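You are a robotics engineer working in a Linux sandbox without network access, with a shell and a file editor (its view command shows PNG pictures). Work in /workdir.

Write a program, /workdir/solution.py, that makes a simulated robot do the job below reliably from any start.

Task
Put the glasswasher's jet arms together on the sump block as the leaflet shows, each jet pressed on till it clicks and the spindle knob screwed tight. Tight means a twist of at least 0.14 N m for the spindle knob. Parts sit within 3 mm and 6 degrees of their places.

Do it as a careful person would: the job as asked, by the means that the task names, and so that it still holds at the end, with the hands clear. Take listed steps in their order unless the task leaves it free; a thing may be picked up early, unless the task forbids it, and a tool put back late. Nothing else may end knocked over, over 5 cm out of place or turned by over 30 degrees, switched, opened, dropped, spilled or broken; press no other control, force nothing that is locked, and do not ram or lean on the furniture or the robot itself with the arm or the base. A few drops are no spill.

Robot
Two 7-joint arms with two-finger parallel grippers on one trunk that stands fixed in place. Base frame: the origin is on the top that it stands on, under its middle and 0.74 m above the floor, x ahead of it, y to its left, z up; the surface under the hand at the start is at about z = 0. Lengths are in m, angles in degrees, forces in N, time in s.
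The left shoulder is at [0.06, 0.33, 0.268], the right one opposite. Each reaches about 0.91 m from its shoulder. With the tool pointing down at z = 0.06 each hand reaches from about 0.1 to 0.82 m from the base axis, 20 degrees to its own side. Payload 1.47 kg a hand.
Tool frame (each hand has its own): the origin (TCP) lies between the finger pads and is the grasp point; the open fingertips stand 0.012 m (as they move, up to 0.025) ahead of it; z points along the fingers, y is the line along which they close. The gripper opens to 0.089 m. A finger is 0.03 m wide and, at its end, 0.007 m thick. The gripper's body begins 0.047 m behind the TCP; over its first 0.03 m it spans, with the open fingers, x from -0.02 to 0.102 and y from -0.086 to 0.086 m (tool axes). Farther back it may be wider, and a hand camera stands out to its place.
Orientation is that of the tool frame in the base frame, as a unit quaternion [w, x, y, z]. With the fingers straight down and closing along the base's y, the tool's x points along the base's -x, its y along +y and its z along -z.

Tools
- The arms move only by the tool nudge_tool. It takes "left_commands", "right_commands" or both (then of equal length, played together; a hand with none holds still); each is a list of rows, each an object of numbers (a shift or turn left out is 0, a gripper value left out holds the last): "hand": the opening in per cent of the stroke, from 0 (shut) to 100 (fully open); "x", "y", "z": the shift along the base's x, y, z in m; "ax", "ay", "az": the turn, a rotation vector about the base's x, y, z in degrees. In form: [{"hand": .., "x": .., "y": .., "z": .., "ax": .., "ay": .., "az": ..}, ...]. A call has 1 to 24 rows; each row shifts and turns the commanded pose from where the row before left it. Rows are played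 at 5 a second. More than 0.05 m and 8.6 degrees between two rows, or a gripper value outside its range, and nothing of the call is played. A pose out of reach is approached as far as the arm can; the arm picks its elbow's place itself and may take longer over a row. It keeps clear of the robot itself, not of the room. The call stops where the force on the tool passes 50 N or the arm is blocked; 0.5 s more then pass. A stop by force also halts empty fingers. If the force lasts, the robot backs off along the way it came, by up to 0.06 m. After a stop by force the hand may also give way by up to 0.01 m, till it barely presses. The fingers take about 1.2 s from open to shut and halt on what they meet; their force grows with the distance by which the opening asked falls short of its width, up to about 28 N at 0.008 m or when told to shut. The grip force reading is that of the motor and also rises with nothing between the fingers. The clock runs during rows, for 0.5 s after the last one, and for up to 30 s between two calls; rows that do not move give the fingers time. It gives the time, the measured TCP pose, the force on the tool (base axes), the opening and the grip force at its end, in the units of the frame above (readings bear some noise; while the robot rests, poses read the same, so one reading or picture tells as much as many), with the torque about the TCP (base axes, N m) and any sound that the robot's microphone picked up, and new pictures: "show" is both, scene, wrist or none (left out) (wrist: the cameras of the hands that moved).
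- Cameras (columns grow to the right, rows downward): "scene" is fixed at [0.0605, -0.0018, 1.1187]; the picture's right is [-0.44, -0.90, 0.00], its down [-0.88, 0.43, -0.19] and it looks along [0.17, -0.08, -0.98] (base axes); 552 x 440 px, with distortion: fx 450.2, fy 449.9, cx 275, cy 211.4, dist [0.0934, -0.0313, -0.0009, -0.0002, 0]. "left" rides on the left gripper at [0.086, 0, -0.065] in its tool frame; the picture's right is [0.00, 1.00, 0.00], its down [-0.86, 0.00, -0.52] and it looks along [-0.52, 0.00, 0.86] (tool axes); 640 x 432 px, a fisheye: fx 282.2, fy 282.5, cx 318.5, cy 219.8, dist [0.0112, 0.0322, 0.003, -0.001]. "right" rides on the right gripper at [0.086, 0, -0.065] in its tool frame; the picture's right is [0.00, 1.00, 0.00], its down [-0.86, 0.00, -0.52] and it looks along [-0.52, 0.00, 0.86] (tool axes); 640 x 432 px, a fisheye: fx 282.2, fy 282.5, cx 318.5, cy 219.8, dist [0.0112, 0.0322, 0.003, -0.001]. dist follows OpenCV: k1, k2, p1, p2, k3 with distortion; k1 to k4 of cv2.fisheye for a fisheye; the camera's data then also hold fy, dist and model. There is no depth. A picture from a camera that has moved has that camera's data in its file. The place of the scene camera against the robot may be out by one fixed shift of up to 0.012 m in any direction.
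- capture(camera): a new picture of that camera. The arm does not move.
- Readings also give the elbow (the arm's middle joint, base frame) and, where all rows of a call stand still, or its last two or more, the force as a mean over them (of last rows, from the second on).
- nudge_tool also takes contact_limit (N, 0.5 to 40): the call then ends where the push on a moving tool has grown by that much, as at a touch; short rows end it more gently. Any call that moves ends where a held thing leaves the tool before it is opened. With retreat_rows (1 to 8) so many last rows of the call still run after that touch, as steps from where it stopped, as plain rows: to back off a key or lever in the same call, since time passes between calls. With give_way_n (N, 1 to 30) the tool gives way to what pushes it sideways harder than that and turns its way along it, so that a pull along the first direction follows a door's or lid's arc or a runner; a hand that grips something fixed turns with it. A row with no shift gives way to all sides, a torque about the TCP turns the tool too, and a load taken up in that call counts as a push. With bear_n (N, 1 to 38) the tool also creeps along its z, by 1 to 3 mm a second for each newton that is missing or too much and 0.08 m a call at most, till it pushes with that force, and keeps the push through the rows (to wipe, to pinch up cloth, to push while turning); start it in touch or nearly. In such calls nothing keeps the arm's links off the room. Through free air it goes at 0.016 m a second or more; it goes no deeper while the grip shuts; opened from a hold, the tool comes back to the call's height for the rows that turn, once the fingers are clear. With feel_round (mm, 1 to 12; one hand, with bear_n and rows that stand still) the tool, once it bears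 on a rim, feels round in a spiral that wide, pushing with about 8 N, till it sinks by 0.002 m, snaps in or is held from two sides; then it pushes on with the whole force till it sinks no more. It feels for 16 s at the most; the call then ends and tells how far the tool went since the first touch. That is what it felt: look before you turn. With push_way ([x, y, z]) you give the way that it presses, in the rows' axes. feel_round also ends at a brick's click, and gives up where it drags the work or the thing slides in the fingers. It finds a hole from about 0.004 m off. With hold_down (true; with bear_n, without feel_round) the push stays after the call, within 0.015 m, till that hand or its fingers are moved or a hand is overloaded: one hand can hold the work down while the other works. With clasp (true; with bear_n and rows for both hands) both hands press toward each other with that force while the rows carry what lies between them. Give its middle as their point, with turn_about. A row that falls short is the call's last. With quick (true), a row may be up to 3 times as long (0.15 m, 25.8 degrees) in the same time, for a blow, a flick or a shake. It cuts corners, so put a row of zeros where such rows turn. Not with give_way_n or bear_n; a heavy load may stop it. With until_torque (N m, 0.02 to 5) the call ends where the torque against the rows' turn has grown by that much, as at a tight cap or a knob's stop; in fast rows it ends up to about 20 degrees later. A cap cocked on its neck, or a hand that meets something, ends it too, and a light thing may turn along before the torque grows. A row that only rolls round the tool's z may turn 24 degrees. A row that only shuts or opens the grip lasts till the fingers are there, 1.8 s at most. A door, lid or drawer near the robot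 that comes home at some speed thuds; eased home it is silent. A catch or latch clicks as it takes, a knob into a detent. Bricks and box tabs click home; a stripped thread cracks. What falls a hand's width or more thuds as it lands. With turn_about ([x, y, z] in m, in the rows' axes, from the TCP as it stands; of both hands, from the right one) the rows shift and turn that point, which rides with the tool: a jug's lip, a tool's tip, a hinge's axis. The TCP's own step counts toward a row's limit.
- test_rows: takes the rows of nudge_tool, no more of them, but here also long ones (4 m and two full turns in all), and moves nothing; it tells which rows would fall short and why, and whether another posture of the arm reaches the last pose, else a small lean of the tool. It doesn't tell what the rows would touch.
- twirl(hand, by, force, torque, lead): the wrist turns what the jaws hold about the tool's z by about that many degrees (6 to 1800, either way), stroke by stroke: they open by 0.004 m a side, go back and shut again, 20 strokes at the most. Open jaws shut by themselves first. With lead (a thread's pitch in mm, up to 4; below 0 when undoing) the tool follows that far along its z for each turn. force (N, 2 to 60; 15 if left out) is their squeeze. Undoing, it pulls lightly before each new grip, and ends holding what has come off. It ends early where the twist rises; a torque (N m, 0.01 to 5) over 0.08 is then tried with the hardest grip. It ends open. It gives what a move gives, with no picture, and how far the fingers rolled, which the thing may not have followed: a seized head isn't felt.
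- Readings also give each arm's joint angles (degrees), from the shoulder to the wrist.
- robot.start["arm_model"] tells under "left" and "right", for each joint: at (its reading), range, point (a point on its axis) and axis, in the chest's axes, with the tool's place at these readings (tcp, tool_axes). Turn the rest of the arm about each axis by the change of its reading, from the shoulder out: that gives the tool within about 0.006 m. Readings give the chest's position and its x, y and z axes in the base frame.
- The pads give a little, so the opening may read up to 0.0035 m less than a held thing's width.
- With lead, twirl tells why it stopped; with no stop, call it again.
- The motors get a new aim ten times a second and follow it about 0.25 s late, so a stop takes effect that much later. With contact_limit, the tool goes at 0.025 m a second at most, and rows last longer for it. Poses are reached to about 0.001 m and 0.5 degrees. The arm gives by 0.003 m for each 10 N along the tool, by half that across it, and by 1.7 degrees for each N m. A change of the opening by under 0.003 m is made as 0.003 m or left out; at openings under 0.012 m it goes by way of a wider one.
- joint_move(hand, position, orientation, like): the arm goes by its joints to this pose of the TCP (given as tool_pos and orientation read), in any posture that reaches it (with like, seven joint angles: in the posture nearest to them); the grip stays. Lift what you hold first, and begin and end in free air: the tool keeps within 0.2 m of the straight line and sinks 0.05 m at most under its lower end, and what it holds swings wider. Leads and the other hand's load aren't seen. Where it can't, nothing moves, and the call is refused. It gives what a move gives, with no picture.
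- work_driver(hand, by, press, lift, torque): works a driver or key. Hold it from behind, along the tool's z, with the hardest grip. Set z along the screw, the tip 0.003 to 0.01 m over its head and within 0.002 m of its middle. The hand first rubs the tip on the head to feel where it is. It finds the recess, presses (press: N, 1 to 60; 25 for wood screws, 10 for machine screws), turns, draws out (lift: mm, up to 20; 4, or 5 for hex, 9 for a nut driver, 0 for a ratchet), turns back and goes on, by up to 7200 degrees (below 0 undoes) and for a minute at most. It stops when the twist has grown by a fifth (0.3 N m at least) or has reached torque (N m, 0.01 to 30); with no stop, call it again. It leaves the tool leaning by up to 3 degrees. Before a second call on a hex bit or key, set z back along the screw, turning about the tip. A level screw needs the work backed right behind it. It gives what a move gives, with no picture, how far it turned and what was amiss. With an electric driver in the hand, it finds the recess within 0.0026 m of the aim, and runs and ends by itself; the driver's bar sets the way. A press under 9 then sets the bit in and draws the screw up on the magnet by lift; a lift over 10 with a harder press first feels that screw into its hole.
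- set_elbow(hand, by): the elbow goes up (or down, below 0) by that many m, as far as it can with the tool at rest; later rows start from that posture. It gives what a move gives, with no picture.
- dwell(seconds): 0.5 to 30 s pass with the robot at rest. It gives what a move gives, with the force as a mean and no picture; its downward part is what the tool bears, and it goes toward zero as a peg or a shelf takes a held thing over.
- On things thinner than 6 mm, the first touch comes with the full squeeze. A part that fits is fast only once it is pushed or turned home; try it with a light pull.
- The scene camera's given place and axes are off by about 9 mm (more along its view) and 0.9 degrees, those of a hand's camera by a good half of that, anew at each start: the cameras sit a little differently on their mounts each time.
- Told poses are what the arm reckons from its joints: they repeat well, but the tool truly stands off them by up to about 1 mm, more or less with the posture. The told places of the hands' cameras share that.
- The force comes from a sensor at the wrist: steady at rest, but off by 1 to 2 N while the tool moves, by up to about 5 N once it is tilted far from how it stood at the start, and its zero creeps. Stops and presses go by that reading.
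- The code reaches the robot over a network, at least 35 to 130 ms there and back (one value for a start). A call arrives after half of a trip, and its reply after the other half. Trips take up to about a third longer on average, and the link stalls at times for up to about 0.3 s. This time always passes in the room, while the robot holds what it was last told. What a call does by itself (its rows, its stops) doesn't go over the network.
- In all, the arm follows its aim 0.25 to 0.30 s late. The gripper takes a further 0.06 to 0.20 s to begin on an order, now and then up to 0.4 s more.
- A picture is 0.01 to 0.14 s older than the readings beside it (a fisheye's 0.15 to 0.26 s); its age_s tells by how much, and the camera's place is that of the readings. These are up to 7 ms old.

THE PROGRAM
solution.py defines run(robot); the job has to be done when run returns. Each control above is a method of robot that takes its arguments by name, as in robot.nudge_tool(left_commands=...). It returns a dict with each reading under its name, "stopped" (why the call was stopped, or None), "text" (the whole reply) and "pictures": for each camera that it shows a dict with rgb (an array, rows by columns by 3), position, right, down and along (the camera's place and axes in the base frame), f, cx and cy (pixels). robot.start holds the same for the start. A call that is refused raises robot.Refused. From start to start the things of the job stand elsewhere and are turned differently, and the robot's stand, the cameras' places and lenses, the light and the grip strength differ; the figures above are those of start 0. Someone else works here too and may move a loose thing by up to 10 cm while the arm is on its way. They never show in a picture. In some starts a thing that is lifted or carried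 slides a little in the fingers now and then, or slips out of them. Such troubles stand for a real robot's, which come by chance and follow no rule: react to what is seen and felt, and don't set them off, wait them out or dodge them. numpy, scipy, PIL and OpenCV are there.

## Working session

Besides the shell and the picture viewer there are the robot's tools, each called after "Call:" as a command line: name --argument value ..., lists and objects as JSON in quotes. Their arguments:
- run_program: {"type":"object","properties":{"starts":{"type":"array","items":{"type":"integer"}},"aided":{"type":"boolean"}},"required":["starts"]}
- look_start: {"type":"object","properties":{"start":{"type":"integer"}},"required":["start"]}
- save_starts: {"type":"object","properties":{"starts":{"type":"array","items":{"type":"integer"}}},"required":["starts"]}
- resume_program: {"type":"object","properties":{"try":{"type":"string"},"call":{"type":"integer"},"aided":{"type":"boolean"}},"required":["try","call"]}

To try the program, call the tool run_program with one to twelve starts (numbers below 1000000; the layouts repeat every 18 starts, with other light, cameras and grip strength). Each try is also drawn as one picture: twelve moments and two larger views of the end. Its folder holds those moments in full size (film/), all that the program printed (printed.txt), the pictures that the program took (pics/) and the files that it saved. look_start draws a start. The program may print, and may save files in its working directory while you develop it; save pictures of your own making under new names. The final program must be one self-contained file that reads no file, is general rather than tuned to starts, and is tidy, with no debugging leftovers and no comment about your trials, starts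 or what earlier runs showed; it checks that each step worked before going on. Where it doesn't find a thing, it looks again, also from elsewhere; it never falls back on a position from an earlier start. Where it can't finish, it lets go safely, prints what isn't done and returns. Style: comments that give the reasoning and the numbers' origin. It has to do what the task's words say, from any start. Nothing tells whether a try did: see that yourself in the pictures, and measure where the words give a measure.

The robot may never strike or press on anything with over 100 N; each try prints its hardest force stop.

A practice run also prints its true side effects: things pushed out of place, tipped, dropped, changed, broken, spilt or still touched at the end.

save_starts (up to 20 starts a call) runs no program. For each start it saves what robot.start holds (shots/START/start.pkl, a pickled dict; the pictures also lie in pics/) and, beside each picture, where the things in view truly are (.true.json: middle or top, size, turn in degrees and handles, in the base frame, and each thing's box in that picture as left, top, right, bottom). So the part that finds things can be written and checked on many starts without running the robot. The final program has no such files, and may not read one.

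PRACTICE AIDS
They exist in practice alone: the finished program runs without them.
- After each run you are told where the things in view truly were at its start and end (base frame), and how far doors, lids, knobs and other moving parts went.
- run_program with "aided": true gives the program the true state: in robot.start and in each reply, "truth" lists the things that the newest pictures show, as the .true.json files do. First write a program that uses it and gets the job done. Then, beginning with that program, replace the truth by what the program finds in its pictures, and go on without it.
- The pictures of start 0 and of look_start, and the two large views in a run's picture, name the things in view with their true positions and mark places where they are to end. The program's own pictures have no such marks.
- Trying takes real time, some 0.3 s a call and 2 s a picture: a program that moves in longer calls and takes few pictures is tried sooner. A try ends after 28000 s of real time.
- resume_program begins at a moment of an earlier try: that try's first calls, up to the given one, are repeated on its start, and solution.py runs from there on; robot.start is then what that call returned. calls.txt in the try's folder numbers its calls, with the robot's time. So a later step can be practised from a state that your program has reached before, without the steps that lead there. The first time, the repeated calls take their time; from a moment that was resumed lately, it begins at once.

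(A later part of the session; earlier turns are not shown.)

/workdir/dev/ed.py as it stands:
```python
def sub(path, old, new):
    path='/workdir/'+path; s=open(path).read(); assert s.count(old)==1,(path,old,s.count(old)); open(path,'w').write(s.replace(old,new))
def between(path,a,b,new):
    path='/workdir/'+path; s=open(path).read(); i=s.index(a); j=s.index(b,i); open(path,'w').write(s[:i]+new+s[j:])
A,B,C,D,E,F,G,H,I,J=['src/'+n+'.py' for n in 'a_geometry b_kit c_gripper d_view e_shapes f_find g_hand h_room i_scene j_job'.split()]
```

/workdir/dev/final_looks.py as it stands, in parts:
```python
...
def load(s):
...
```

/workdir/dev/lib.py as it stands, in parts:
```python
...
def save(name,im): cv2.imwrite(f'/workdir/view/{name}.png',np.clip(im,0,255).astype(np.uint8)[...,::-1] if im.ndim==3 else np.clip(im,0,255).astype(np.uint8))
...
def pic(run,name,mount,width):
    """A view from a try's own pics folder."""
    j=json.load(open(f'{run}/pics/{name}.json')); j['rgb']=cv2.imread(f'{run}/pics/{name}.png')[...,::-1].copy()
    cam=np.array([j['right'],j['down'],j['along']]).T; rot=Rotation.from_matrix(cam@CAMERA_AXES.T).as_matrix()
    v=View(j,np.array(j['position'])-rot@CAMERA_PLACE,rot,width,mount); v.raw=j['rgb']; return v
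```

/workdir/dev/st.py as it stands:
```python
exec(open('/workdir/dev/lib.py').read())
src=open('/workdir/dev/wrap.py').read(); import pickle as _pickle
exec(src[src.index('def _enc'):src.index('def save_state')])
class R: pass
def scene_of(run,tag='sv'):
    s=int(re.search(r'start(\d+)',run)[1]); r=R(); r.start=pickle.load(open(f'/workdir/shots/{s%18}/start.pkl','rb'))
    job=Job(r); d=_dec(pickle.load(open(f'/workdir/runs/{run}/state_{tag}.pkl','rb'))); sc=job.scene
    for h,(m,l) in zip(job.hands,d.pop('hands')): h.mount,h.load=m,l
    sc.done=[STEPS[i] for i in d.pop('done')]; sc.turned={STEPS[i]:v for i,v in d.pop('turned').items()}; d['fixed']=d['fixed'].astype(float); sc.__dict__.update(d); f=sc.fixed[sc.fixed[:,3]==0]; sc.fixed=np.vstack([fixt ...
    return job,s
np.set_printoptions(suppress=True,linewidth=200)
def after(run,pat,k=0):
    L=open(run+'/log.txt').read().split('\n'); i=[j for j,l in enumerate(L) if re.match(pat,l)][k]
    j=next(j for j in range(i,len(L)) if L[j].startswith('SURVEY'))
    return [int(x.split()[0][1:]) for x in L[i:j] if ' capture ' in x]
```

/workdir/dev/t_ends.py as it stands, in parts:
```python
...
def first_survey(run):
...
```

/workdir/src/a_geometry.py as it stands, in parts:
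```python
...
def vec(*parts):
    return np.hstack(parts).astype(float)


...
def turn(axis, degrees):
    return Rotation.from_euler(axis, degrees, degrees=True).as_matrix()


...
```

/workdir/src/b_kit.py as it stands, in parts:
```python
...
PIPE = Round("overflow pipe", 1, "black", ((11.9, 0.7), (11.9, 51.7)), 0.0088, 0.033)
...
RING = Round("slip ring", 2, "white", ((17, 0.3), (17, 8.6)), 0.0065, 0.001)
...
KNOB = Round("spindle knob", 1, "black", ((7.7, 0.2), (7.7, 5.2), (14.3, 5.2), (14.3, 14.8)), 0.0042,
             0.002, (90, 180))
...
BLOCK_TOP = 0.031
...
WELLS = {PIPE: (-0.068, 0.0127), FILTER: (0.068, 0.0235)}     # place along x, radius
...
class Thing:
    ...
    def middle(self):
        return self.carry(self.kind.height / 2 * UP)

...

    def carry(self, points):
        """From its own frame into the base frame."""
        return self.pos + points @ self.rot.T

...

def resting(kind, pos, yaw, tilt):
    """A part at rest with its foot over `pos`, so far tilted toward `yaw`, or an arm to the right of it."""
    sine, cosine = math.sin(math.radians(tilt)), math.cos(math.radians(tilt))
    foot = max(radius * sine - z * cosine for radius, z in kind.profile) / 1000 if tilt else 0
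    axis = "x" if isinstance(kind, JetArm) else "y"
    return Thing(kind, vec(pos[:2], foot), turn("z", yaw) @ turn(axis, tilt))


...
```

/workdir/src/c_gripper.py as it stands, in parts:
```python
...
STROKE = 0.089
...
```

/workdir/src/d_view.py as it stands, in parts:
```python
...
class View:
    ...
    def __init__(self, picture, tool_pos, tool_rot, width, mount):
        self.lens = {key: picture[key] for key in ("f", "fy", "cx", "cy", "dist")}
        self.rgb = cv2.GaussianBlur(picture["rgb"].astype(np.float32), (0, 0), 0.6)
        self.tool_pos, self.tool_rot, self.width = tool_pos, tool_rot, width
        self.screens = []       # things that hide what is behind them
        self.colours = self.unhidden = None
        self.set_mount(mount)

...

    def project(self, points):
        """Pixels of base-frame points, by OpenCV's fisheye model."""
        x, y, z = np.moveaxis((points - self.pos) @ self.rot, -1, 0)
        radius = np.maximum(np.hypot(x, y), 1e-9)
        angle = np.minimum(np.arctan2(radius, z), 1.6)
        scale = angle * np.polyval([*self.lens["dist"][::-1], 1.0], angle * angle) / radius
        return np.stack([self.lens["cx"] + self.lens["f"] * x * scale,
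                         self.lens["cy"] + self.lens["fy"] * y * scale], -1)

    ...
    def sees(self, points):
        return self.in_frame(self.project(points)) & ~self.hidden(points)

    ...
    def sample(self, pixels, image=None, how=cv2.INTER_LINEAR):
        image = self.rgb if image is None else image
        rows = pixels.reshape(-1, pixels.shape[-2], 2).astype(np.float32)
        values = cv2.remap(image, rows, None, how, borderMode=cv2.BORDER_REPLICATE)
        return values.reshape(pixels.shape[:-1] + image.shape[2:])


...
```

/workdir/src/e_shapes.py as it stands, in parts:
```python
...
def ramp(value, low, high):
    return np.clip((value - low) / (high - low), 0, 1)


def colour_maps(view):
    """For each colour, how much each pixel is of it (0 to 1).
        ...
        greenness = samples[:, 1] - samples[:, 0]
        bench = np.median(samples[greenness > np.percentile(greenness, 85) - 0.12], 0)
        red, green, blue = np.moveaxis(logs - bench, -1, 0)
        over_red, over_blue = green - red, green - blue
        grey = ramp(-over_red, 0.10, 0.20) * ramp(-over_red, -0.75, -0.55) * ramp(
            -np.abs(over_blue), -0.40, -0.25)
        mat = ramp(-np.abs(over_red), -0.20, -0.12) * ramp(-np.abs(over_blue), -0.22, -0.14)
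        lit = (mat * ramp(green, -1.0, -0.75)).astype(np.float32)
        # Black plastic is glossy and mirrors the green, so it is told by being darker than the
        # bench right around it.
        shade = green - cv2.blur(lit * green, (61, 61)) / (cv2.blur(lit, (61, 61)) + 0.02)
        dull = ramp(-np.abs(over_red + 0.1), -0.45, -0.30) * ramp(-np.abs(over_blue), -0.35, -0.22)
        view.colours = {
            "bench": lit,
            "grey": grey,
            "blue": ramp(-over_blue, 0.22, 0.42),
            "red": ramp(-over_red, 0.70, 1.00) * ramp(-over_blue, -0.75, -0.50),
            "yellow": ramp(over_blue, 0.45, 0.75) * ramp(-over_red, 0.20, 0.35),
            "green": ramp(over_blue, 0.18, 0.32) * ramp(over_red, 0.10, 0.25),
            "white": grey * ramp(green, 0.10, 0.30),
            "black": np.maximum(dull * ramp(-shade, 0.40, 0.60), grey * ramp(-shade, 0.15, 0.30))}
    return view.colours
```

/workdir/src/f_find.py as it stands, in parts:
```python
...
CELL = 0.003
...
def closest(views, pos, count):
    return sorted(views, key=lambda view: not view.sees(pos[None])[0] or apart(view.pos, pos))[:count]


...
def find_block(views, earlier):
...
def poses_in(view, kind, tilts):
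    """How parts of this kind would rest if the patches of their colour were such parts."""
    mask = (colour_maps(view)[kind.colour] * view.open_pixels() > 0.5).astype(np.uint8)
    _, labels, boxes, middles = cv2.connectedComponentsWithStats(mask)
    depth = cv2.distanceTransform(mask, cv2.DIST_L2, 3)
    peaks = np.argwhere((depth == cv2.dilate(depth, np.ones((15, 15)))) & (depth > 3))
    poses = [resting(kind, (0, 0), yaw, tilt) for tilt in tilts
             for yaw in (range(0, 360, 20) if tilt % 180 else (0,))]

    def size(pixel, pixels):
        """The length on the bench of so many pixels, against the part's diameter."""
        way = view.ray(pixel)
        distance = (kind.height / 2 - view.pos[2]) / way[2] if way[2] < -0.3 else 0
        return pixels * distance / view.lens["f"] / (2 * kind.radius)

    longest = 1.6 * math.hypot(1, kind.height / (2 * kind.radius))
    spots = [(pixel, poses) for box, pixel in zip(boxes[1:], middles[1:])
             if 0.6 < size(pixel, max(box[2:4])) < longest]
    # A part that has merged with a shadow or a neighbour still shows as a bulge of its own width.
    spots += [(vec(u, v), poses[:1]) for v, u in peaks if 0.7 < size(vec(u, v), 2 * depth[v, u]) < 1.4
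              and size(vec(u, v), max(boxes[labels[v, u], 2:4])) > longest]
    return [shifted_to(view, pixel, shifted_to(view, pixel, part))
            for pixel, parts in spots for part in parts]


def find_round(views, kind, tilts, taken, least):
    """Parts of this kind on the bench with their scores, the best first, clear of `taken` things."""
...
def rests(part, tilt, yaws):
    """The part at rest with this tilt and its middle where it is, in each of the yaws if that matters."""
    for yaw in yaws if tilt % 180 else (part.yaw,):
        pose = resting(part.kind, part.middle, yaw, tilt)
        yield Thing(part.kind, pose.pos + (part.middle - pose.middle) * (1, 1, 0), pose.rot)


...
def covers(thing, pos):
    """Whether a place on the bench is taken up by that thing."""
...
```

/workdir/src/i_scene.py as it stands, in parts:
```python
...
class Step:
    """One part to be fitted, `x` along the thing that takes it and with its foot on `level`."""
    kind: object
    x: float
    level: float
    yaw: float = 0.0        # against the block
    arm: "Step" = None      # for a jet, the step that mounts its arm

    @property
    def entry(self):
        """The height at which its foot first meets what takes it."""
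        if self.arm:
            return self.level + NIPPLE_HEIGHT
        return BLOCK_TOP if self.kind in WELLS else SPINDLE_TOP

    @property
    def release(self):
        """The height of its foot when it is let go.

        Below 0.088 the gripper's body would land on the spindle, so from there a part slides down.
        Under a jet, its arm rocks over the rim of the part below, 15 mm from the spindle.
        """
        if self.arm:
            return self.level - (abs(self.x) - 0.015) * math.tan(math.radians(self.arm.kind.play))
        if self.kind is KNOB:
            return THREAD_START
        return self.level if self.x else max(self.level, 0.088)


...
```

```bash
cd /workdir; cat > dev/t_top.py <<'EOF'
exec(open('/workdir/dev/t_ends.py').read().split("if __name__")[0])
def later(run,lo,hi):
    first_survey(run); m=pickle.load(open(f'/workdir/dev/fs_{os.path.basename(run)}.pkl','rb'))
    names=sorted((os.path.basename(x)[:-4] for x in glob.glob(run+'/pics/*.png') if 'scene' not in x),key=lambda n:int(n.split('_')[0]))
    return [pic(run,n,m[n.split('_')[1]],STROKE) for n in names if lo<=int(n.split('_')[0])<=hi]
if __name__=='__main__':
    run='runs/070_start219'
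    b=find_block(first_survey(run),None); vs=later(run,69,150)
    row=[]
    for v in closest(vs,b.pos,12):
        g=np.moveaxis(np.mgrid[-0.08:0.08:0.0007,-0.13:0.13:0.0007],0,-1)
        pts=b.carry(np.dstack([g[...,1],g[...,0],np.full(g.shape[:2],BLOCK_TOP)]))
        row.append(v.sample(v.project(pts),v.raw.astype(np.float32)))
    save('ends',np.vstack([np.hstack(row[i:i+4]) for i in (0,4,8)])*1.3)
EOF
python dev/t_top.py
```

```text
(no output)
```

View /workdir/view/ends.png

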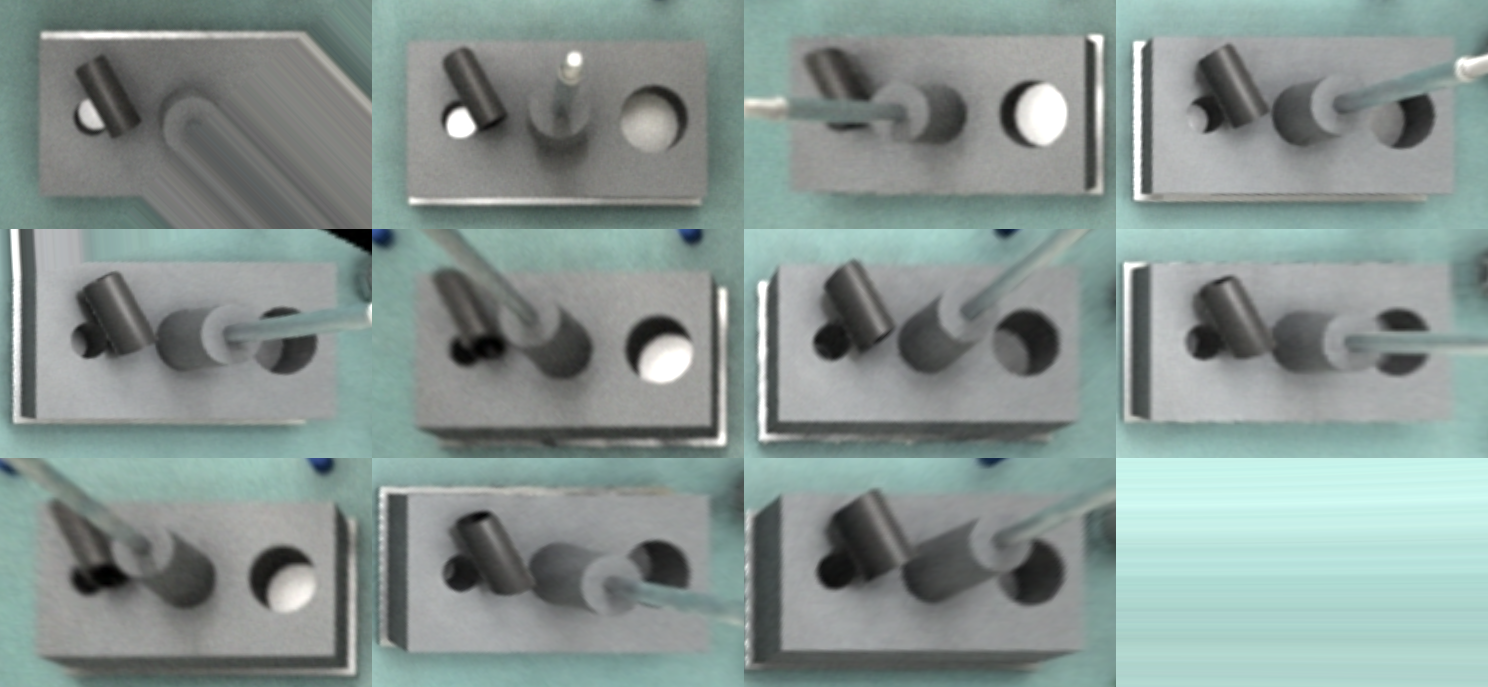

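```bash
cd /workdir; ls -lt dev/x*.py dev/wrap*.py dev/blob.py dev/base.py dev/st.py | head -12; cat dev/wrap.py; cat dev/wrap2.py; cat dev/blob.py; cat dev/x18.py; echo ------; cat dev/x17.py | head -90
```

```text
-rw-r--r-- 1 agent agent  597 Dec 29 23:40 dev/x18.py
-rw-r--r-- 1 agent agent 4363 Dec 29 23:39 dev/wrap2.py
-rw-r--r-- 1 agent agent  897 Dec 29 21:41 dev/x17.py
-rw-r--r-- 1 agent agent 1536 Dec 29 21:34 dev/x16.py
-rw-r--r-- 1 agent agent  499 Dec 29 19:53 dev/x14.py
-rw-r--r-- 1 agent agent 2503 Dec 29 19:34 dev/x15.py
-rw-r--r-- 1 agent agent 1597 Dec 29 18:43 dev/x10.py
-rw-r--r-- 1 agent agent 1179 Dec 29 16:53 dev/st.py
-rw-r--r-- 1 agent agent 2050 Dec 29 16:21 dev/x12.py
-rw-r--r-- 1 agent agent  175 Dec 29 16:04 dev/x13.py
-rw-r--r-- 1 agent agent 1564 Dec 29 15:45 dev/x11.py
-rw-r--r-- 1 agent agent 1888 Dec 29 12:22 dev/x9.py


# ---- development wrapper: logs calls, keeps pictures with their poses
import sys as _sys, pickle as _pickle, time as _time, traceback as _tb
class _Proxy:
    def __init__(s, robot):
        s._r = robot; s.start = robot.start; s.Refused = robot.Refused; s.n = 0; s.last = robot.start; s.shots = 0; s.truth = None
    def __getattr__(s, name):
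        f = getattr(s._r, name)
        def call(**kw):
            s.n += 1
            h = kw.get('hand') or kw.get('camera') or ('left' if 'left_commands' in kw else 'right')
            short = {k: v for k, v in kw.items() if not k.endswith('commands') and k not in ('hand', 'orientation', 'camera', 'like')}
            if 'position' in short: short['position'] = np.round(short['position'], 3).tolist()
            rows = kw.get(h + '_commands')
            if rows is not None:
                tot = {k: round(sum(r.get(k, 0) for r in rows) * (1000 if len(k) == 1 else 1), 1) for k in ('x', 'y', 'z', 'ax', 'ay', 'az')}
                short['rows'] = '%d %s' % (len(rows), ' '.join('%s%+g' % kv for kv in tot.items() if kv[1])) + ''.join(' hand=%.0f' % r['hand'] for r in rows if 'hand' in r)
            try: r = f(**kw)
            except s.Refused as e:
                print('  #%d %s %s %s REFUSED %s' % (s.n, name, h, short, e)); raise
            if name == 'capture':
                d = {k: v for k, v in s.last.items() if k not in ('pictures', 'arm_model')}; d['pictures'] = r['pictures']; d['truth'] = s.truth = r.get('truth')
                _pickle.dump(d, open('snap_%03d_%s.pkl' % (s.n, h), 'wb')); print('  #%d capture %s' % (s.n, h))
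            elif name == 'test_rows':
                if 'fall short' in r['text']: print('  #%d test_rows %s %s: %s' % (s.n, h, short, r['text'][:300]))
            else:
                s.last = r
                extra = {k: v for k, v in r.items() if not k.startswith(('left_', 'right_', 'chest', 'left joints', 'right joints', 'stopped', 'head')) and k not in ('text', 'pictures', 'time_s', 'stopped', 'truth', 'taken')}
                print('  #%d %s %s %s -> %s F%s T%s w%.1f g%.0f t%.0f %s %s' % (s.n, name.split('_')[0], h[0], short, np.round(np.array(r[h + '_tool_pos']) * 1000, 1).tolist(), r[h + '_contact_force'], np.round(r[h + '_torque'], 2).tolist(), r[h + '_width'] * 1000, r[h + '_grasp_force'], r['time_s'], (r['stopped'] or '').split('; the commanded')[0].replace('the force on the tool changed by as much as was asked', 'TOUCH').replace('stopped in row', 'row').replace(' (left hand)', '').replace(' (right hand)', ''), extra or ''))
                if VERBOSE and (name in ('twirl',) or 'feel_round' in kw or 'bear_n' in kw): print('     TEXT', [l for l in r['text'].split('\n') if not l.startswith(('head', 'left_', 'right_', 'chest', 'time_s', 'left joints', 'right joints'))])
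            _sys.stdout.flush()
            return r
        return call
VERBOSE = False
_inner = run
def run(robot):
    np.set_printoptions(suppress=True, linewidth=200)
    out = _sys.stdout; _sys.stdout = open('log.txt', 'w'); t0 = _time.process_time()
    try: _inner(_Proxy(robot))
    except SystemError: pass
    except Exception:
        _tb.print_exc(file=_sys.stdout); print('CRASH', _tb.format_exc()[-250:], file=out)
    print('cpu %.0f' % (_time.process_time() - t0)); _sys.stdout.flush(); _sys.stdout = out


def _enc(t):
    if isinstance(t, Thing): return ('THING', getattr(t.kind, 'name', t.kind), t.pos, t.rot)
    if isinstance(t, (Round, JetArm)): return ('KIND', t.name)
    if isinstance(t, (list, tuple)): return type(t)(_enc(x) for x in t)
    if isinstance(t, dict): return {k: _enc(v) for k, v in t.items()}
    return t
def _dec(t):
    K = {k.name: k for k in ROUND_KINDS + (WASH_ARM, RINSE_ARM)}
    if isinstance(t, tuple) and len(t) == 4 and isinstance(t[0], str) and t[0] == 'THING': return Thing(K.get(t[1], t[1]), t[2], t[3])
    if isinstance(t, tuple) and len(t) == 3 and isinstance(t[0], str): return Thing(K.get(t[0], t[0]), t[1], t[2])
    if isinstance(t, tuple) and len(t) == 2 and isinstance(t[0], str) and t[0] == 'KIND': return K[t[1]]
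    if isinstance(t, (list, tuple)): return type(t)(_dec(x) for x in t)
    if isinstance(t, dict): return {k: _dec(v) for k, v in t.items()}
    return t
def save_state(job, tag):
    d = dict(job.__dict__); d.pop('robot', None); d['hands'] = [(h.mount, h.load) for h in job.hands]
    _pickle.dump(_enc(d), open('state_%s.pkl' % tag, 'wb')); print('STATE', tag, 'after call', job.hands[0].robot.n)
def load_state(job, blob):
    d = _dec(_pickle.loads(blob))
    for h, (m, l) in zip(job.hands, d.pop('hands')):
        h.mount, h.load = m, l; print('mount', h.side, np.round(m * ([1e3] * 3 + [57.3] * 3), 2))
    job.__dict__.update(d)


# ---- development hooks: log every fit, keep the state after each step
_fit_thing = fit_thing
def fit_thing(views, thing, spread, search=(), axes=np.eye(3), edges=edges_of):
    new, worth = _fit_thing(views, thing, spread, search, axes, edges)
    who = _sys._getframe(1).f_code.co_name
    if who not in ('<listcomp>', 'find_block', 'find_jet_arm'):
        extra = ''
        if who == 'check_load' and search: who = 'rival'
        if 0:
            fr, w2 = _fit_thing(views, thing, (0.003, 0.0004, 0.003, 0, 4, spread[5]), (), axes, edges)
            v = views[0]; l = fr.seen_from(v.tool_pos, v.tool_rot)
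            extra = 'free %s tilt %.1f w%.2f' % ((l.pos * 1e3).round(1), Rotation.from_matrix(thing.rot.T @ fr.rot).as_rotvec(degrees=True)[1], w2)
        print('FIT %s %s d%s r%s at %s yaw %.1f worth %.2f %s' % (who, getattr(thing.kind, 'name', thing.kind), (((new.pos - thing.pos) @ axes) * 1e3).round(1), Rotation.from_matrix(thing.rot.T @ new.rot).as_rotvec(degrees=True).round(1), (new.pos * 1e3).round(1), new.yaw, worth, extra))
    return new, worth
_calibrate = calibrate
def calibrate(views):
    m = _calibrate(views); print('CAL', np.round(m * ([1e3] * 3 + [57.3] * 3), 2)); return m
def _save(job, tag):
    sc = job.scene; ix = lambda s: STEPS.index(s)
    d = {k: v for k, v in sc.__dict__.items() if k not in ('hands', 'done', 'turned', 'fixed', 'parked', 'barred', 'clicked')}
    d['fixed'] = sc.fixed.astype(np.float32); d['done'] = [ix(s) for s in sc.done]; d['turned'] = {ix(s): v for s, v in sc.turned.items()}; d['hands'] = [(h.mount, h.load) for h in job.hands]
    _pickle.dump(_enc(d), open('state_%s.pkl' % tag, 'wb')); print('STATE', tag, 'after call', job.hands[0].robot.n, 'time', job.hands[0].robot.last['time_s'])
    for h in job.hands:
        if tag == 'sv': print('mount', h.side, np.round(h.mount * ([1e3] * 3 + [57.3] * 3), 3))
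def _load(job, blob):
    d = _dec(_pickle.loads(blob)); sc = job.scene
    for h, (m, l) in zip(job.hands, d.pop('hands')):
        h.mount, h.load = m, l; print('mount', h.side, np.round(m * ([1e3] * 3 + [57.3] * 3), 3))
    sc.done = [STEPS[i] for i in d.pop('done')]; sc.turned = {STEPS[i]: v for i, v in d.pop('turned').items()}; d['fixed'] = d['fixed'].astype(float)
    sc.__dict__.update(d); f = sc.fixed[sc.fixed[:, 3] == 0]; sc.fixed = np.vstack([fixtures(job.hands, (f[:, 0].max(), f[:, 1].min(), f[:, 1].max())), surface(sc.leaflet)]); sc.parked = {h: parking(h, sc.fixed) for h in job.hands}; sc.clicked = [s for s in sc.done if s.arm]; sc.yaws = sc.yaws or [sc.block.yaw]
def _hook(name, after=None, before=None):
    f = getattr(Job, name)
    def g(self, *a, **k):
        if before: before(self, *a)
        r = f(self, *a, **k)
        if after: after(self, *a)
        return r
    g.__name__ = name; setattr(Job, name, g)
def _surveyed(job):
    sc = job.scene
    print('SURVEY', '; '.join('%s %s%s' % (getattr(t.kind, 'name', t.kind), (t.pos[:2] * 1e3).round().astype(int), '' if isinstance(t.kind, Round) and t.rot[2, 2] > .9 else ' %.0f' % t.yaw) for t in [sc.block, sc.leaflet] + sc.loose), 'MISSING', [k.name for k in sc.missing()])
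    if not hasattr(job, '_sv'): job._sv = 1; _save(job, 'sv')
    if globals().get('STOP_AT') == 'sv': raise SystemError('stop')
def _stepped(job, step):
    _save(job, str(STEPS.index(step)))
    if globals().get('STOP_AT') == STEPS.index(step): raise SystemError('stop')
_hook('survey', _surveyed)
_hook('fit', _stepped, lambda job, step: print('STEP', STEPS.index(step), step.kind.name, step.x))
_hook('square', None, lambda job, step: print('STEP square', step.kind.name))
_hook('set_down', lambda job, hand, *a: print('LEFT AT', job.scene.loose[-1].pos.round(3), round(job.scene.loose[-1].tilt)), lambda job, hand, lean, *a: print('SETDOWN', hand.load.kind.name, lean))
_hook('has_tipped', None, lambda job, hand: print('TIPCHECK'))
_hook('tamp', None, lambda job, step: print('TAMP'))
_hook('pick', None, lambda job, part, way: print('PICK', part.kind.name, way.hand.side, part.pos.round(3), 'tilt %.0f yaw %.0f lean %.0f' % (part.tilt, yaw_of(way.rot), lean_of(way.rot))))
_init = Job.__init__
def _init2(self, robot):
    if 'BLOB' in globals(): robot.start.setdefault('arm_model', ARM_MODEL)
    _init(self, robot)
    if 'BLOB' in globals(): _load(self, BLOB); self._sv = 1
Job.__init__ = _init2
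VERBOSE = True
# blob.py RUN TAG: writes dev/_blob.py with that state and the arm model; prints the call to resume from
import sys,pickle,re
run,tag=sys.argv[1:3]; s=int(re.search(r'start(\d+)',run)[1])
st=pickle.load(open(f'/workdir/shots/{s%18}/start.pkl','rb'))
open('/workdir/dev/_blob.py','w').write('BLOB = %r\nARM_MODEL = %r\n'%(open(f'/workdir/runs/{run}/state_{tag}.pkl','rb').read(),st['arm_model']))
log=open(f'/workdir/runs/{run}/log.txt').read(); t=float(re.search(r'STATE %s after call \d+ time ([\d.]+)'%tag,log)[1])
calls=[c.split() for c in open(f'/workdir/runs/{run}/calls.txt').read().strip().split('\n')]
print('resume at',[c for c in calls if abs(float(c[1])-t)<0.35])

_find_nipple = Job.find_nipple
_spoilt = set()
OFFS = {4: (4.5, 0), 5: (-4.5, 0), 6: (3.3, 0), 7: (0, 4), 8: (-6, 0), 9: (-3.5, 0), 12: (-4.5, 0), 13: (-4.5, 0)}
def _fn(self, hand, step):
    foot = _find_nipple(self, hand, step); k = STEPS.index(step)
    if k not in _spoilt:
        _spoilt.add(k); foot = foot + self.scene.seat(step).rot @ vec(OFFS[k], 0) / 1000; print('SPOILT', k, OFFS[k])
    return foot
Job.find_nipple = _fn
def run(robot):
    job = Job(robot)
    for step in STEPS[:14]:
        if step not in job.scene.done and not job.insist(job.fit, step): break
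    job.retire()
------

def run(robot):
    # survey, then shift the parts that stand nearest to a base or the mast
    job = Job(robot); sc = job.scene
    job.survey()
    posts = [h.arm.shoulder for h in job.hands] + [np.zeros(3)]
    near = [p for p in sc.loose if min(apart(p.pos, q) for q in posts) < 0.105]
    for part in near:
        step = [s for s in STEPS if s.kind is part.kind][-1]; where = part.pos
        print('STEP 99', part.kind.name, part.pos.round(3))
        def shift(step):
            holds = sc.holds_for(step)
            for _ in range(3):
                p = [p for p in sc.parts(step.kind) if apart(p.pos, where) < 0.02]
                if not p: return
                job.follow(sc.plans_to_shift(p[0]), holds)
            if [p for p in sc.parts(step.kind) if apart(p.pos, where) < 0.02]: raise Trouble('still there')
        print('SHIFTED', job.insist(shift, step))
    job.retire()
```

```bash
cd /workdir; cp -r src src_bak14; python - <<'EOF'
exec(open('/workdir/dev/ed.py').read())
sub(B,'''    def carry(self, points):
        """From its own frame into the base frame."""''','''    @property
    def floor(self):
        """What a loose part lies on: one that has slipped may have landed on the block."""
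        return BLOCK_TOP if self.middle[2] > BLOCK_TOP else 0.0

    def carry(self, points):
        """From its own frame into the base frame."""''')
sub(B,'''def resting(kind, pos, yaw, tilt):''','''def resting(kind, pos, yaw, tilt, floor=0.0):''')
sub(B,'''vec(pos[:2], foot), turn("z", yaw) @ turn(axis, tilt))''','''vec(pos[:2], floor + foot), turn("z", yaw) @ turn(axis, tilt))''')
sub(D,'''        self.screens = []       # things that hide what is behind them
''','''        self.screens = []       # things that hide what is behind them
        self.floor = 0.0        # the level on which parts are looked for
''')
sub(D,'''    def project(self, points):''','''    def over(self, floor):
        """The same picture, for looking at parts that lie on this level."""
        view = copy.copy(self)
        view.floor, view.colours = floor, None
        return view

    def project(self, points):''')
sub(E,'''        # Black plastic is glossy and mirrors the green, so it is told by being darker than the
        # bench right around it.
        shade = green - cv2.blur(lit * green, (61, 61)) / (cv2.blur(lit, (61, 61)) + 0.02)
''','''        ground = grey.astype(np.float32) if view.floor else lit
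        # Black plastic is glossy and mirrors the green, so it is told by being darker than the
        # ground right around it.
        shade = green - cv2.blur(ground * green, (61, 61)) / (cv2.blur(ground, (61, 61)) + 0.02)
''')
sub(E,'''            "bench": lit,
''','''            "bench": np.maximum(lit, ground),
''')
sub(E,'''grey * ramp(green, 0.10, 0.30),''','''grey * ramp(shade if view.floor else green, 0.10, 0.30),''')
sub(F,'''    poses = [resting(kind, (0, 0), yaw, tilt) for tilt in tilts''','''    poses = [resting(kind, (0, 0), yaw, tilt, view.floor) for tilt in tilts''')
sub(F,'''(kind.height / 2 - view.pos[2]) / way[2]''','''(view.floor + kind.height / 2 - view.pos[2]) / way[2]''')
sub(F,'''        pose = resting(part.kind, part.middle, yaw, tilt)
''','''        pose = resting(part.kind, part.middle, yaw, tilt, part.floor)
''')
EOF
grep -n "find_round" src/*.py dev/lib.py
cat > dev/t_top2.py <<'EOF'
exec(open('/workdir/dev/t_top.py').read().split("if __name__=='__main__':\n    run=")[0])
run='runs/070_start219'
b=find_block(first_survey(run),None); vs=[v.over(BLOCK_TOP) for v in closest(later(run,69,150),b.pos,12)]
rows=[]
for name in ('black','white','bench'):
    row=[]
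    for v in vs[1:9]:
        g=np.moveaxis(np.mgrid[-0.08:0.08:0.0007,-0.13:0.13:0.0007],0,-1)
        pts=b.carry(np.dstack([g[...,1],g[...,0],np.full(g.shape[:2],BLOCK_TOP)]))
        row.append(255*v.sample(v.project(pts),colour_maps(v)[name].astype(np.float32)))
    rows+=[np.hstack(row[:4]),np.hstack(row[4:])]
save('ends',np.vstack(rows)[::2,::2])
for kind in (PIPE,KNOB,RING):
  t=time.time()
  print(kind.name,[(round(s,2),p.middle.round(3).tolist(),round(p.tilt),round(p.yaw)) for s,p in find_round(vs,kind,(0,)+kind.tilts,[],0.15) if covers(b,p.middle)],time.time()-t)
EOF
python dev/t_top2.py
```

```text
src/f_find.py:206:def find_round(views, kind, tilts, taken, least):
src/f_find.py:310:    nearby = [pose for _, pose in find_round([view], part.kind, tilts, [], 0.4)
src/i_scene.py:140:                     for pair in find_round(views, kind, (0,) + kind.tilts * fallen, taken, least)]
overflow pipe [(np.float32(0.6), [0.316, -0.1, 0.043], 90, -200), (np.float32(0.46), [0.33, -0.228, 0.043], 90, -20), (np.float32(0.44), [0.335, -0.156, 0.043], 90, -200), (np.float32(0.38), [0.34, -0.181, 0.043], 90, 40), (np.float32(0.32), [0.326, -0.12, 0.043], 90, -200), (np.float32(0.25), [0.34, -0.206, 0.057], 0, 0), (np.float32(0.23), [0.307, -0.221, 0.043], 90, -200), (np.float32(0.22), [0.292, -0.117, 0.043], 90, 60)] 38.30114722251892
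spindle knob [(np.float32(0.61), [0.333, -0.233, 0.038], 0, 0), (np.float32(0.45), [0.333, -0.161, 0.038], 180, 0), (np.float32(0.34), [0.312, -0.22, 0.045], 90, 40), (np.float32(0.34), [0.334, -0.123, 0.045], 90, -40), (np.float32(0.28), [0.299, -0.101, 0.038], 0, 0), (np.float32(0.25), [0.33, -0.189, 0.045], 90, -60), (np.float32(0.2), [0.334, -0.098, 0.038], 0, 0), (np.float32(0.17), [0.301, -0.125, 0.045], 90, 60)] 29.97506046295166
slip ring [(np.float32(0.35), [0.286, -0.147, 0.035], 0, 0), (np.float32(0.3), [0.288, -0.08, 0.035], 0, 0), (np.float32(0.29), [0.367, -0.208, 0.035], 0, 0), (np.float32(0.29), [0.342, -0.246, 0.035], 0, 0), (np.float32(0.25), [0.36, -0.133, 0.035], 0, 0), (np.float32(0.23), [0.305, -0.18, 0.048], 90, -100), (np.float32(0.22), [0.336, -0.103, 0.048], 90, -80), (np.float32(0.19), [0.287, -0.233, 0.035], 0, 0), (np.float32(0.18), [0.296, -0.276, 0.048], 90, -20), (np.float32(0.17), [0.322, -0.067, 0.048], 90, -180)] 15.345779180526733
```

View /workdir/view/ends.png

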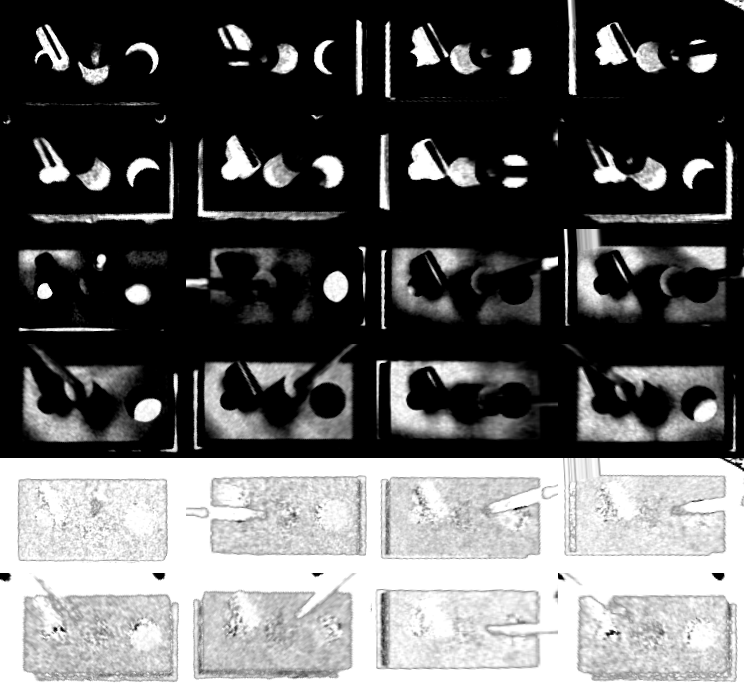

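```bash
cd /workdir; cp src_bak14/d_view.py src_bak14/e_shapes.py src_bak14/f_find.py src/; python - <<'EOF'
exec(open('/workdir/dev/ed.py').read())
sub(F,'''        pose = resting(part.kind, part.middle, yaw, tilt)
''','''        pose = resting(part.kind, part.middle, yaw, tilt, part.floor)
''')
EOF
cat > dev/t_top3.py <<'EOF'
exec(open('/workdir/dev/t_top.py').read().split("if __name__=='__main__':\n    run=")[0])
import warnings; warnings.simplefilter('ignore')
def odd_map(views, block):
    x, y = np.mgrid[-0.102:0.103:CELL, -0.051:0.052:CELL]
    top = block.carry(np.dstack([x, y, np.full_like(x, BLOCK_TOP)]))
    bare = np.all([np.hypot(x - at, y) > radius + CELL for at, radius in (*WELLS.values(), (0, 0.022))], 0)
    odd = []
    for view in closest(views, block.pos, 8):
        logs, shown = np.log(view.sample(view.project(top)) + 10), view.sees(top) & bare
        if shown.any():
            odd.append(np.where(shown, np.linalg.norm(logs - np.median(logs[shown], 0), axis=-1), np.nan))
    return np.nan_to_num(np.nanpercentile(odd, 25, 0)), top
if __name__=='__main__':
  tiles=[]
  run='runs/070_start219'
  b=find_block(first_survey(run),None)
  cases=[('070a',later(run,69,110),b),('070b',later(run,171,208),b)]
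  for run in sorted(glob.glob('runs/06[249]_start*'))[::2]:
    vs=first_survey(run); cases.append((run[-3:],vs,find_block(vs,None)))
  for name,vs,b in cases:
    o,top=odd_map(vs,b); g=cv2.GaussianBlur(o,(0,0),1.5); c=np.unravel_index(g.argmax(),g.shape)
    print(name,len(vs),round(g.max(),2),top[c].round(3),flush=True)
    tiles.append(cv2.resize(np.pad(o.T,1,constant_values=1),None,fx=4,fy=4,interpolation=cv2.INTER_NEAREST)*255)
  tiles+= [tiles[0]*0]*(-len(tiles)%4)
  save('ends',np.vstack([np.hstack(tiles[i:i+4]) for i in range(0,len(tiles),4)]))
EOF
python dev/t_top3.py
```

```text
070a 9 1.15 [ 0.305 -0.111  0.031]
070b 9 1.16 [ 0.305 -0.111  0.031]
187 9 0.26 [ 0.359 -0.173  0.031]
189 9 0.23 [ 0.354 -0.18   0.031]
191 9 0.26 [ 0.353 -0.18   0.031]
193 9 0.22 [ 0.297 -0.335  0.031]
195 9 0.24 [ 0.307 -0.171  0.031]
197 9 0.23 [ 0.344 -0.292  0.031]
199 9 0.24 [ 0.327 -0.201  0.031]
201 9 0.37 [ 0.356 -0.174  0.031]
203 9 0.32 [ 0.353 -0.179  0.031]
215 9 0.31 [ 0.377 -0.371  0.031]
217 9 0.31 [ 0.352 -0.18   0.031]
219 9 0.35 [ 0.354 -0.18   0.031]
221 9 0.29 [ 0.352 -0.181  0.031]
223 9 0.27 [ 0.357 -0.174  0.031]
```

View /workdir/view/ends.png

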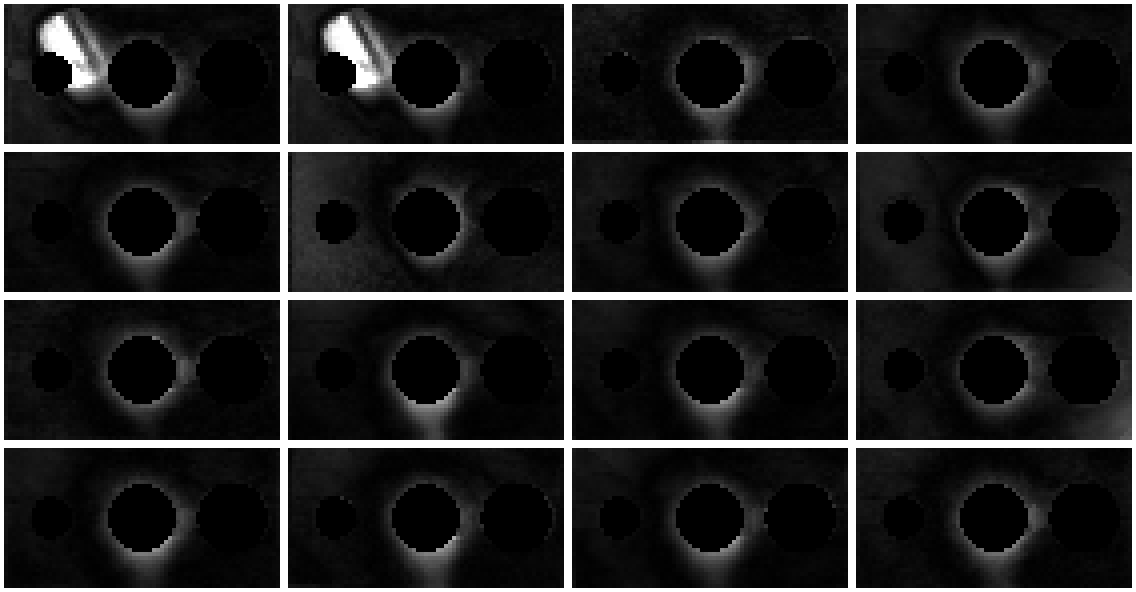

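```bash
cd /workdir; grep -n "fit_loose(" src/*.py; sed -n 1,16p src/a_geometry.py; cat src/c_gripper.py | sed -n 1,33p; cat dev/x15.py; cat dev/ed.py
```

```text
src/f_find.py:264:def fit_loose(view, part):
src/f_find.py:313:        seen, worth = fit_loose(view, pose)
src/f_find.py:322:    seen, worth = fit_loose(view, part)
import copy
import math
from dataclasses import dataclass
from itertools import chain, product

import cv2
import numpy as np
from scipy.optimize import least_squares
from scipy.spatial.transform import Rotation


# ---------------------------------------------------------------------------------- geometry

UP = np.array([0.0, 0.0, 1.0])


# ----------------------------------------------------------------------------------- gripper

STROKE = 0.089


def tip_lead(width):
    """How far the fingertips stand ahead of the TCP.

    Each finger swings on a 55 mm link, which gives the data sheet's 12 mm open and 25 mm at most.
    """
    return math.sqrt(0.055 ** 2 - (width / 2 - 0.009) ** 2) - 0.0297


def gripper_boxes(width):
    """The hand as boxes in the tool frame, each reaching from its front face z back to the wrist.

    Rows are x from, x to, y from, y to, z; sizes as one hand's camera shows the other hand.
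    """
    half, tip = width / 2, tip_lead(width)
    finger = [(-0.0165, 0.0165, half, half + 0.007, tip),
              (-0.0165, 0.0165, half, half + 0.014, tip - 0.011),
              (-0.016, 0.016, half, half + 0.028, tip - 0.036),
              (-0.012, 0.012, half, half + 0.042, tip - 0.050),
              (-0.012, 0.012, half, min(half + 0.054, 0.089), tip - 0.060)]
    mirrored = [(x0, x1, -y1, -y0, z) for x0, x1, y0, y1, z in finger]
    body = [(-0.028, 0.028, -0.056, 0.056, -0.046),
            (-0.039, 0.039, -0.056, 0.056, -0.085),
            (0.0, 0.108, -0.017, 0.017, -0.060),       # the camera on its stalk
            (-0.059, 0.0, -0.022, 0.022, -0.078),      # the small box opposite the camera
            (-0.048, 0.048, -0.048, 0.048, -0.15)]     # the wrist
    return np.array(finger + mirrored + body)


VARIANTS = ['spiral8', 'push', 'spiral11', 'spiral8', 'spiral8']
def path_of(arm, name):
    r, h = arm.kind.radius, arm.kind.height
    if arm.tilt < 120:
        return stroke(arm)
    pivot = vec(0, -r, h)
    if name.startswith('spiral'):
        d = float(name[6:]) / 1000
        spot = vec(0, d - r, -0.005)
        pts = [spot + vec(0, 0.003, -0.003)] + [pivot + turn('x', -a) @ (spot + 0.0015 * UP - pivot) for a in np.linspace(8, arm.tilt - 100, 7)]
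        return arm.carry(np.array(pts)) + 0.010 * heading(arm.yaw + 90) + (tip_lead(0) - 0.005) * UP
    spot = vec(0, r + 0.003, 0.008)
    pts = [spot + vec(0, 0.007, 0)] + [pivot + turn('x', -a) @ (spot - pivot) for a in np.linspace(0, arm.tilt - 100, 7)]
    return arm.carry(np.array(pts)) - 0.010 * heading(arm.yaw + 90) + (tip_lead(0) - 0.005) * UP

def run(robot):
    job = Job(robot); sc = job.scene
    arm = sc.parts(WASH_ARM if WHICH == 'w' else RINSE_ARM)[0]
    way = job.go_over(sc.ways_to_pick(arm, sc.handiest(arm.pos)[0], 0))
    hand = way.hand; rot = way.rot
    def look():
        hand.move(vec(arm.middle[:2], 0.094), rot); hand.set_opening(0.07)
        view = hand.look()
        t = [t for t in robot.truth or [] if t['name'] == arm.kind.name][0]
        print('TRUTH', t['centre'], t['tilt'])
        mid = vec(t['centre'][:2], 0)
        tilt = min((0, 90, 142, 159, 180), key=lambda x: abs(x - t['tilt']))
        if tilt == 0: return None
        tilt = min(tilt, 159)
        fits = [fit_thing([view], pose, (0.002, 0.002, 0, 0, 1, 1), ((0, 0.006, 0.003), (1, 0.006, 0.0015), (5, 4.2, 0.7)), turn('z', arm.yaw))
                for pose in rests(standing(arm.kind, mid, arm.yaw), tilt, (arm.yaw, arm.yaw + 180))]
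        seen = max(fits, key=lambda f: f[1])[0]
        arm.pos, arm.rot = seen.pos, seen.rot
        return True
    for name in VARIANTS:
        if not look(): break
        print('VARIANT', name, np.round(arm.middle * 1000, 1), arm.yaw, arm.tilt)
        path = path_of(arm, name); print(np.round((path - arm.middle * (1, 1, 0)) @ turn('z', arm.yaw) * 1000 - (0, 0, 25), 1)[:, 1:].tolist())
        r = min((pointing_down(arm.yaw + s) for s in (90, -90)), key=lambda r: abs(wrap(yaw_of(r) - bearing(hand.arm.shoulder - arm.pos))))
        hand.set_opening(0); hand.move(vec(path[0][:2], 0.094), r); hand.move(path[0] + 0.01 * UP); hand.move(path[0])
        for p in path[1:]:
            hand.try_move(p, step=0.002, contact_limit=20)
        hand.move(vec(hand.aim[0][:2], 0.094))
    look()
def sub(path, old, new):
    path='/workdir/'+path; s=open(path).read(); assert s.count(old)==1,(path,old,s.count(old)); open(path,'w').write(s.replace(old,new))
def between(path,a,b,new):
    path='/workdir/'+path; s=open(path).read(); i=s.index(a); j=s.index(b,i); open(path,'w').write(s[:i]+new+s[j:])
A,B,C,D,E,F,G,H,I,J=['src/'+n+'.py' for n in 'a_geometry b_kit c_gripper d_view e_shapes f_find g_hand h_room i_scene j_job'.split()]
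```

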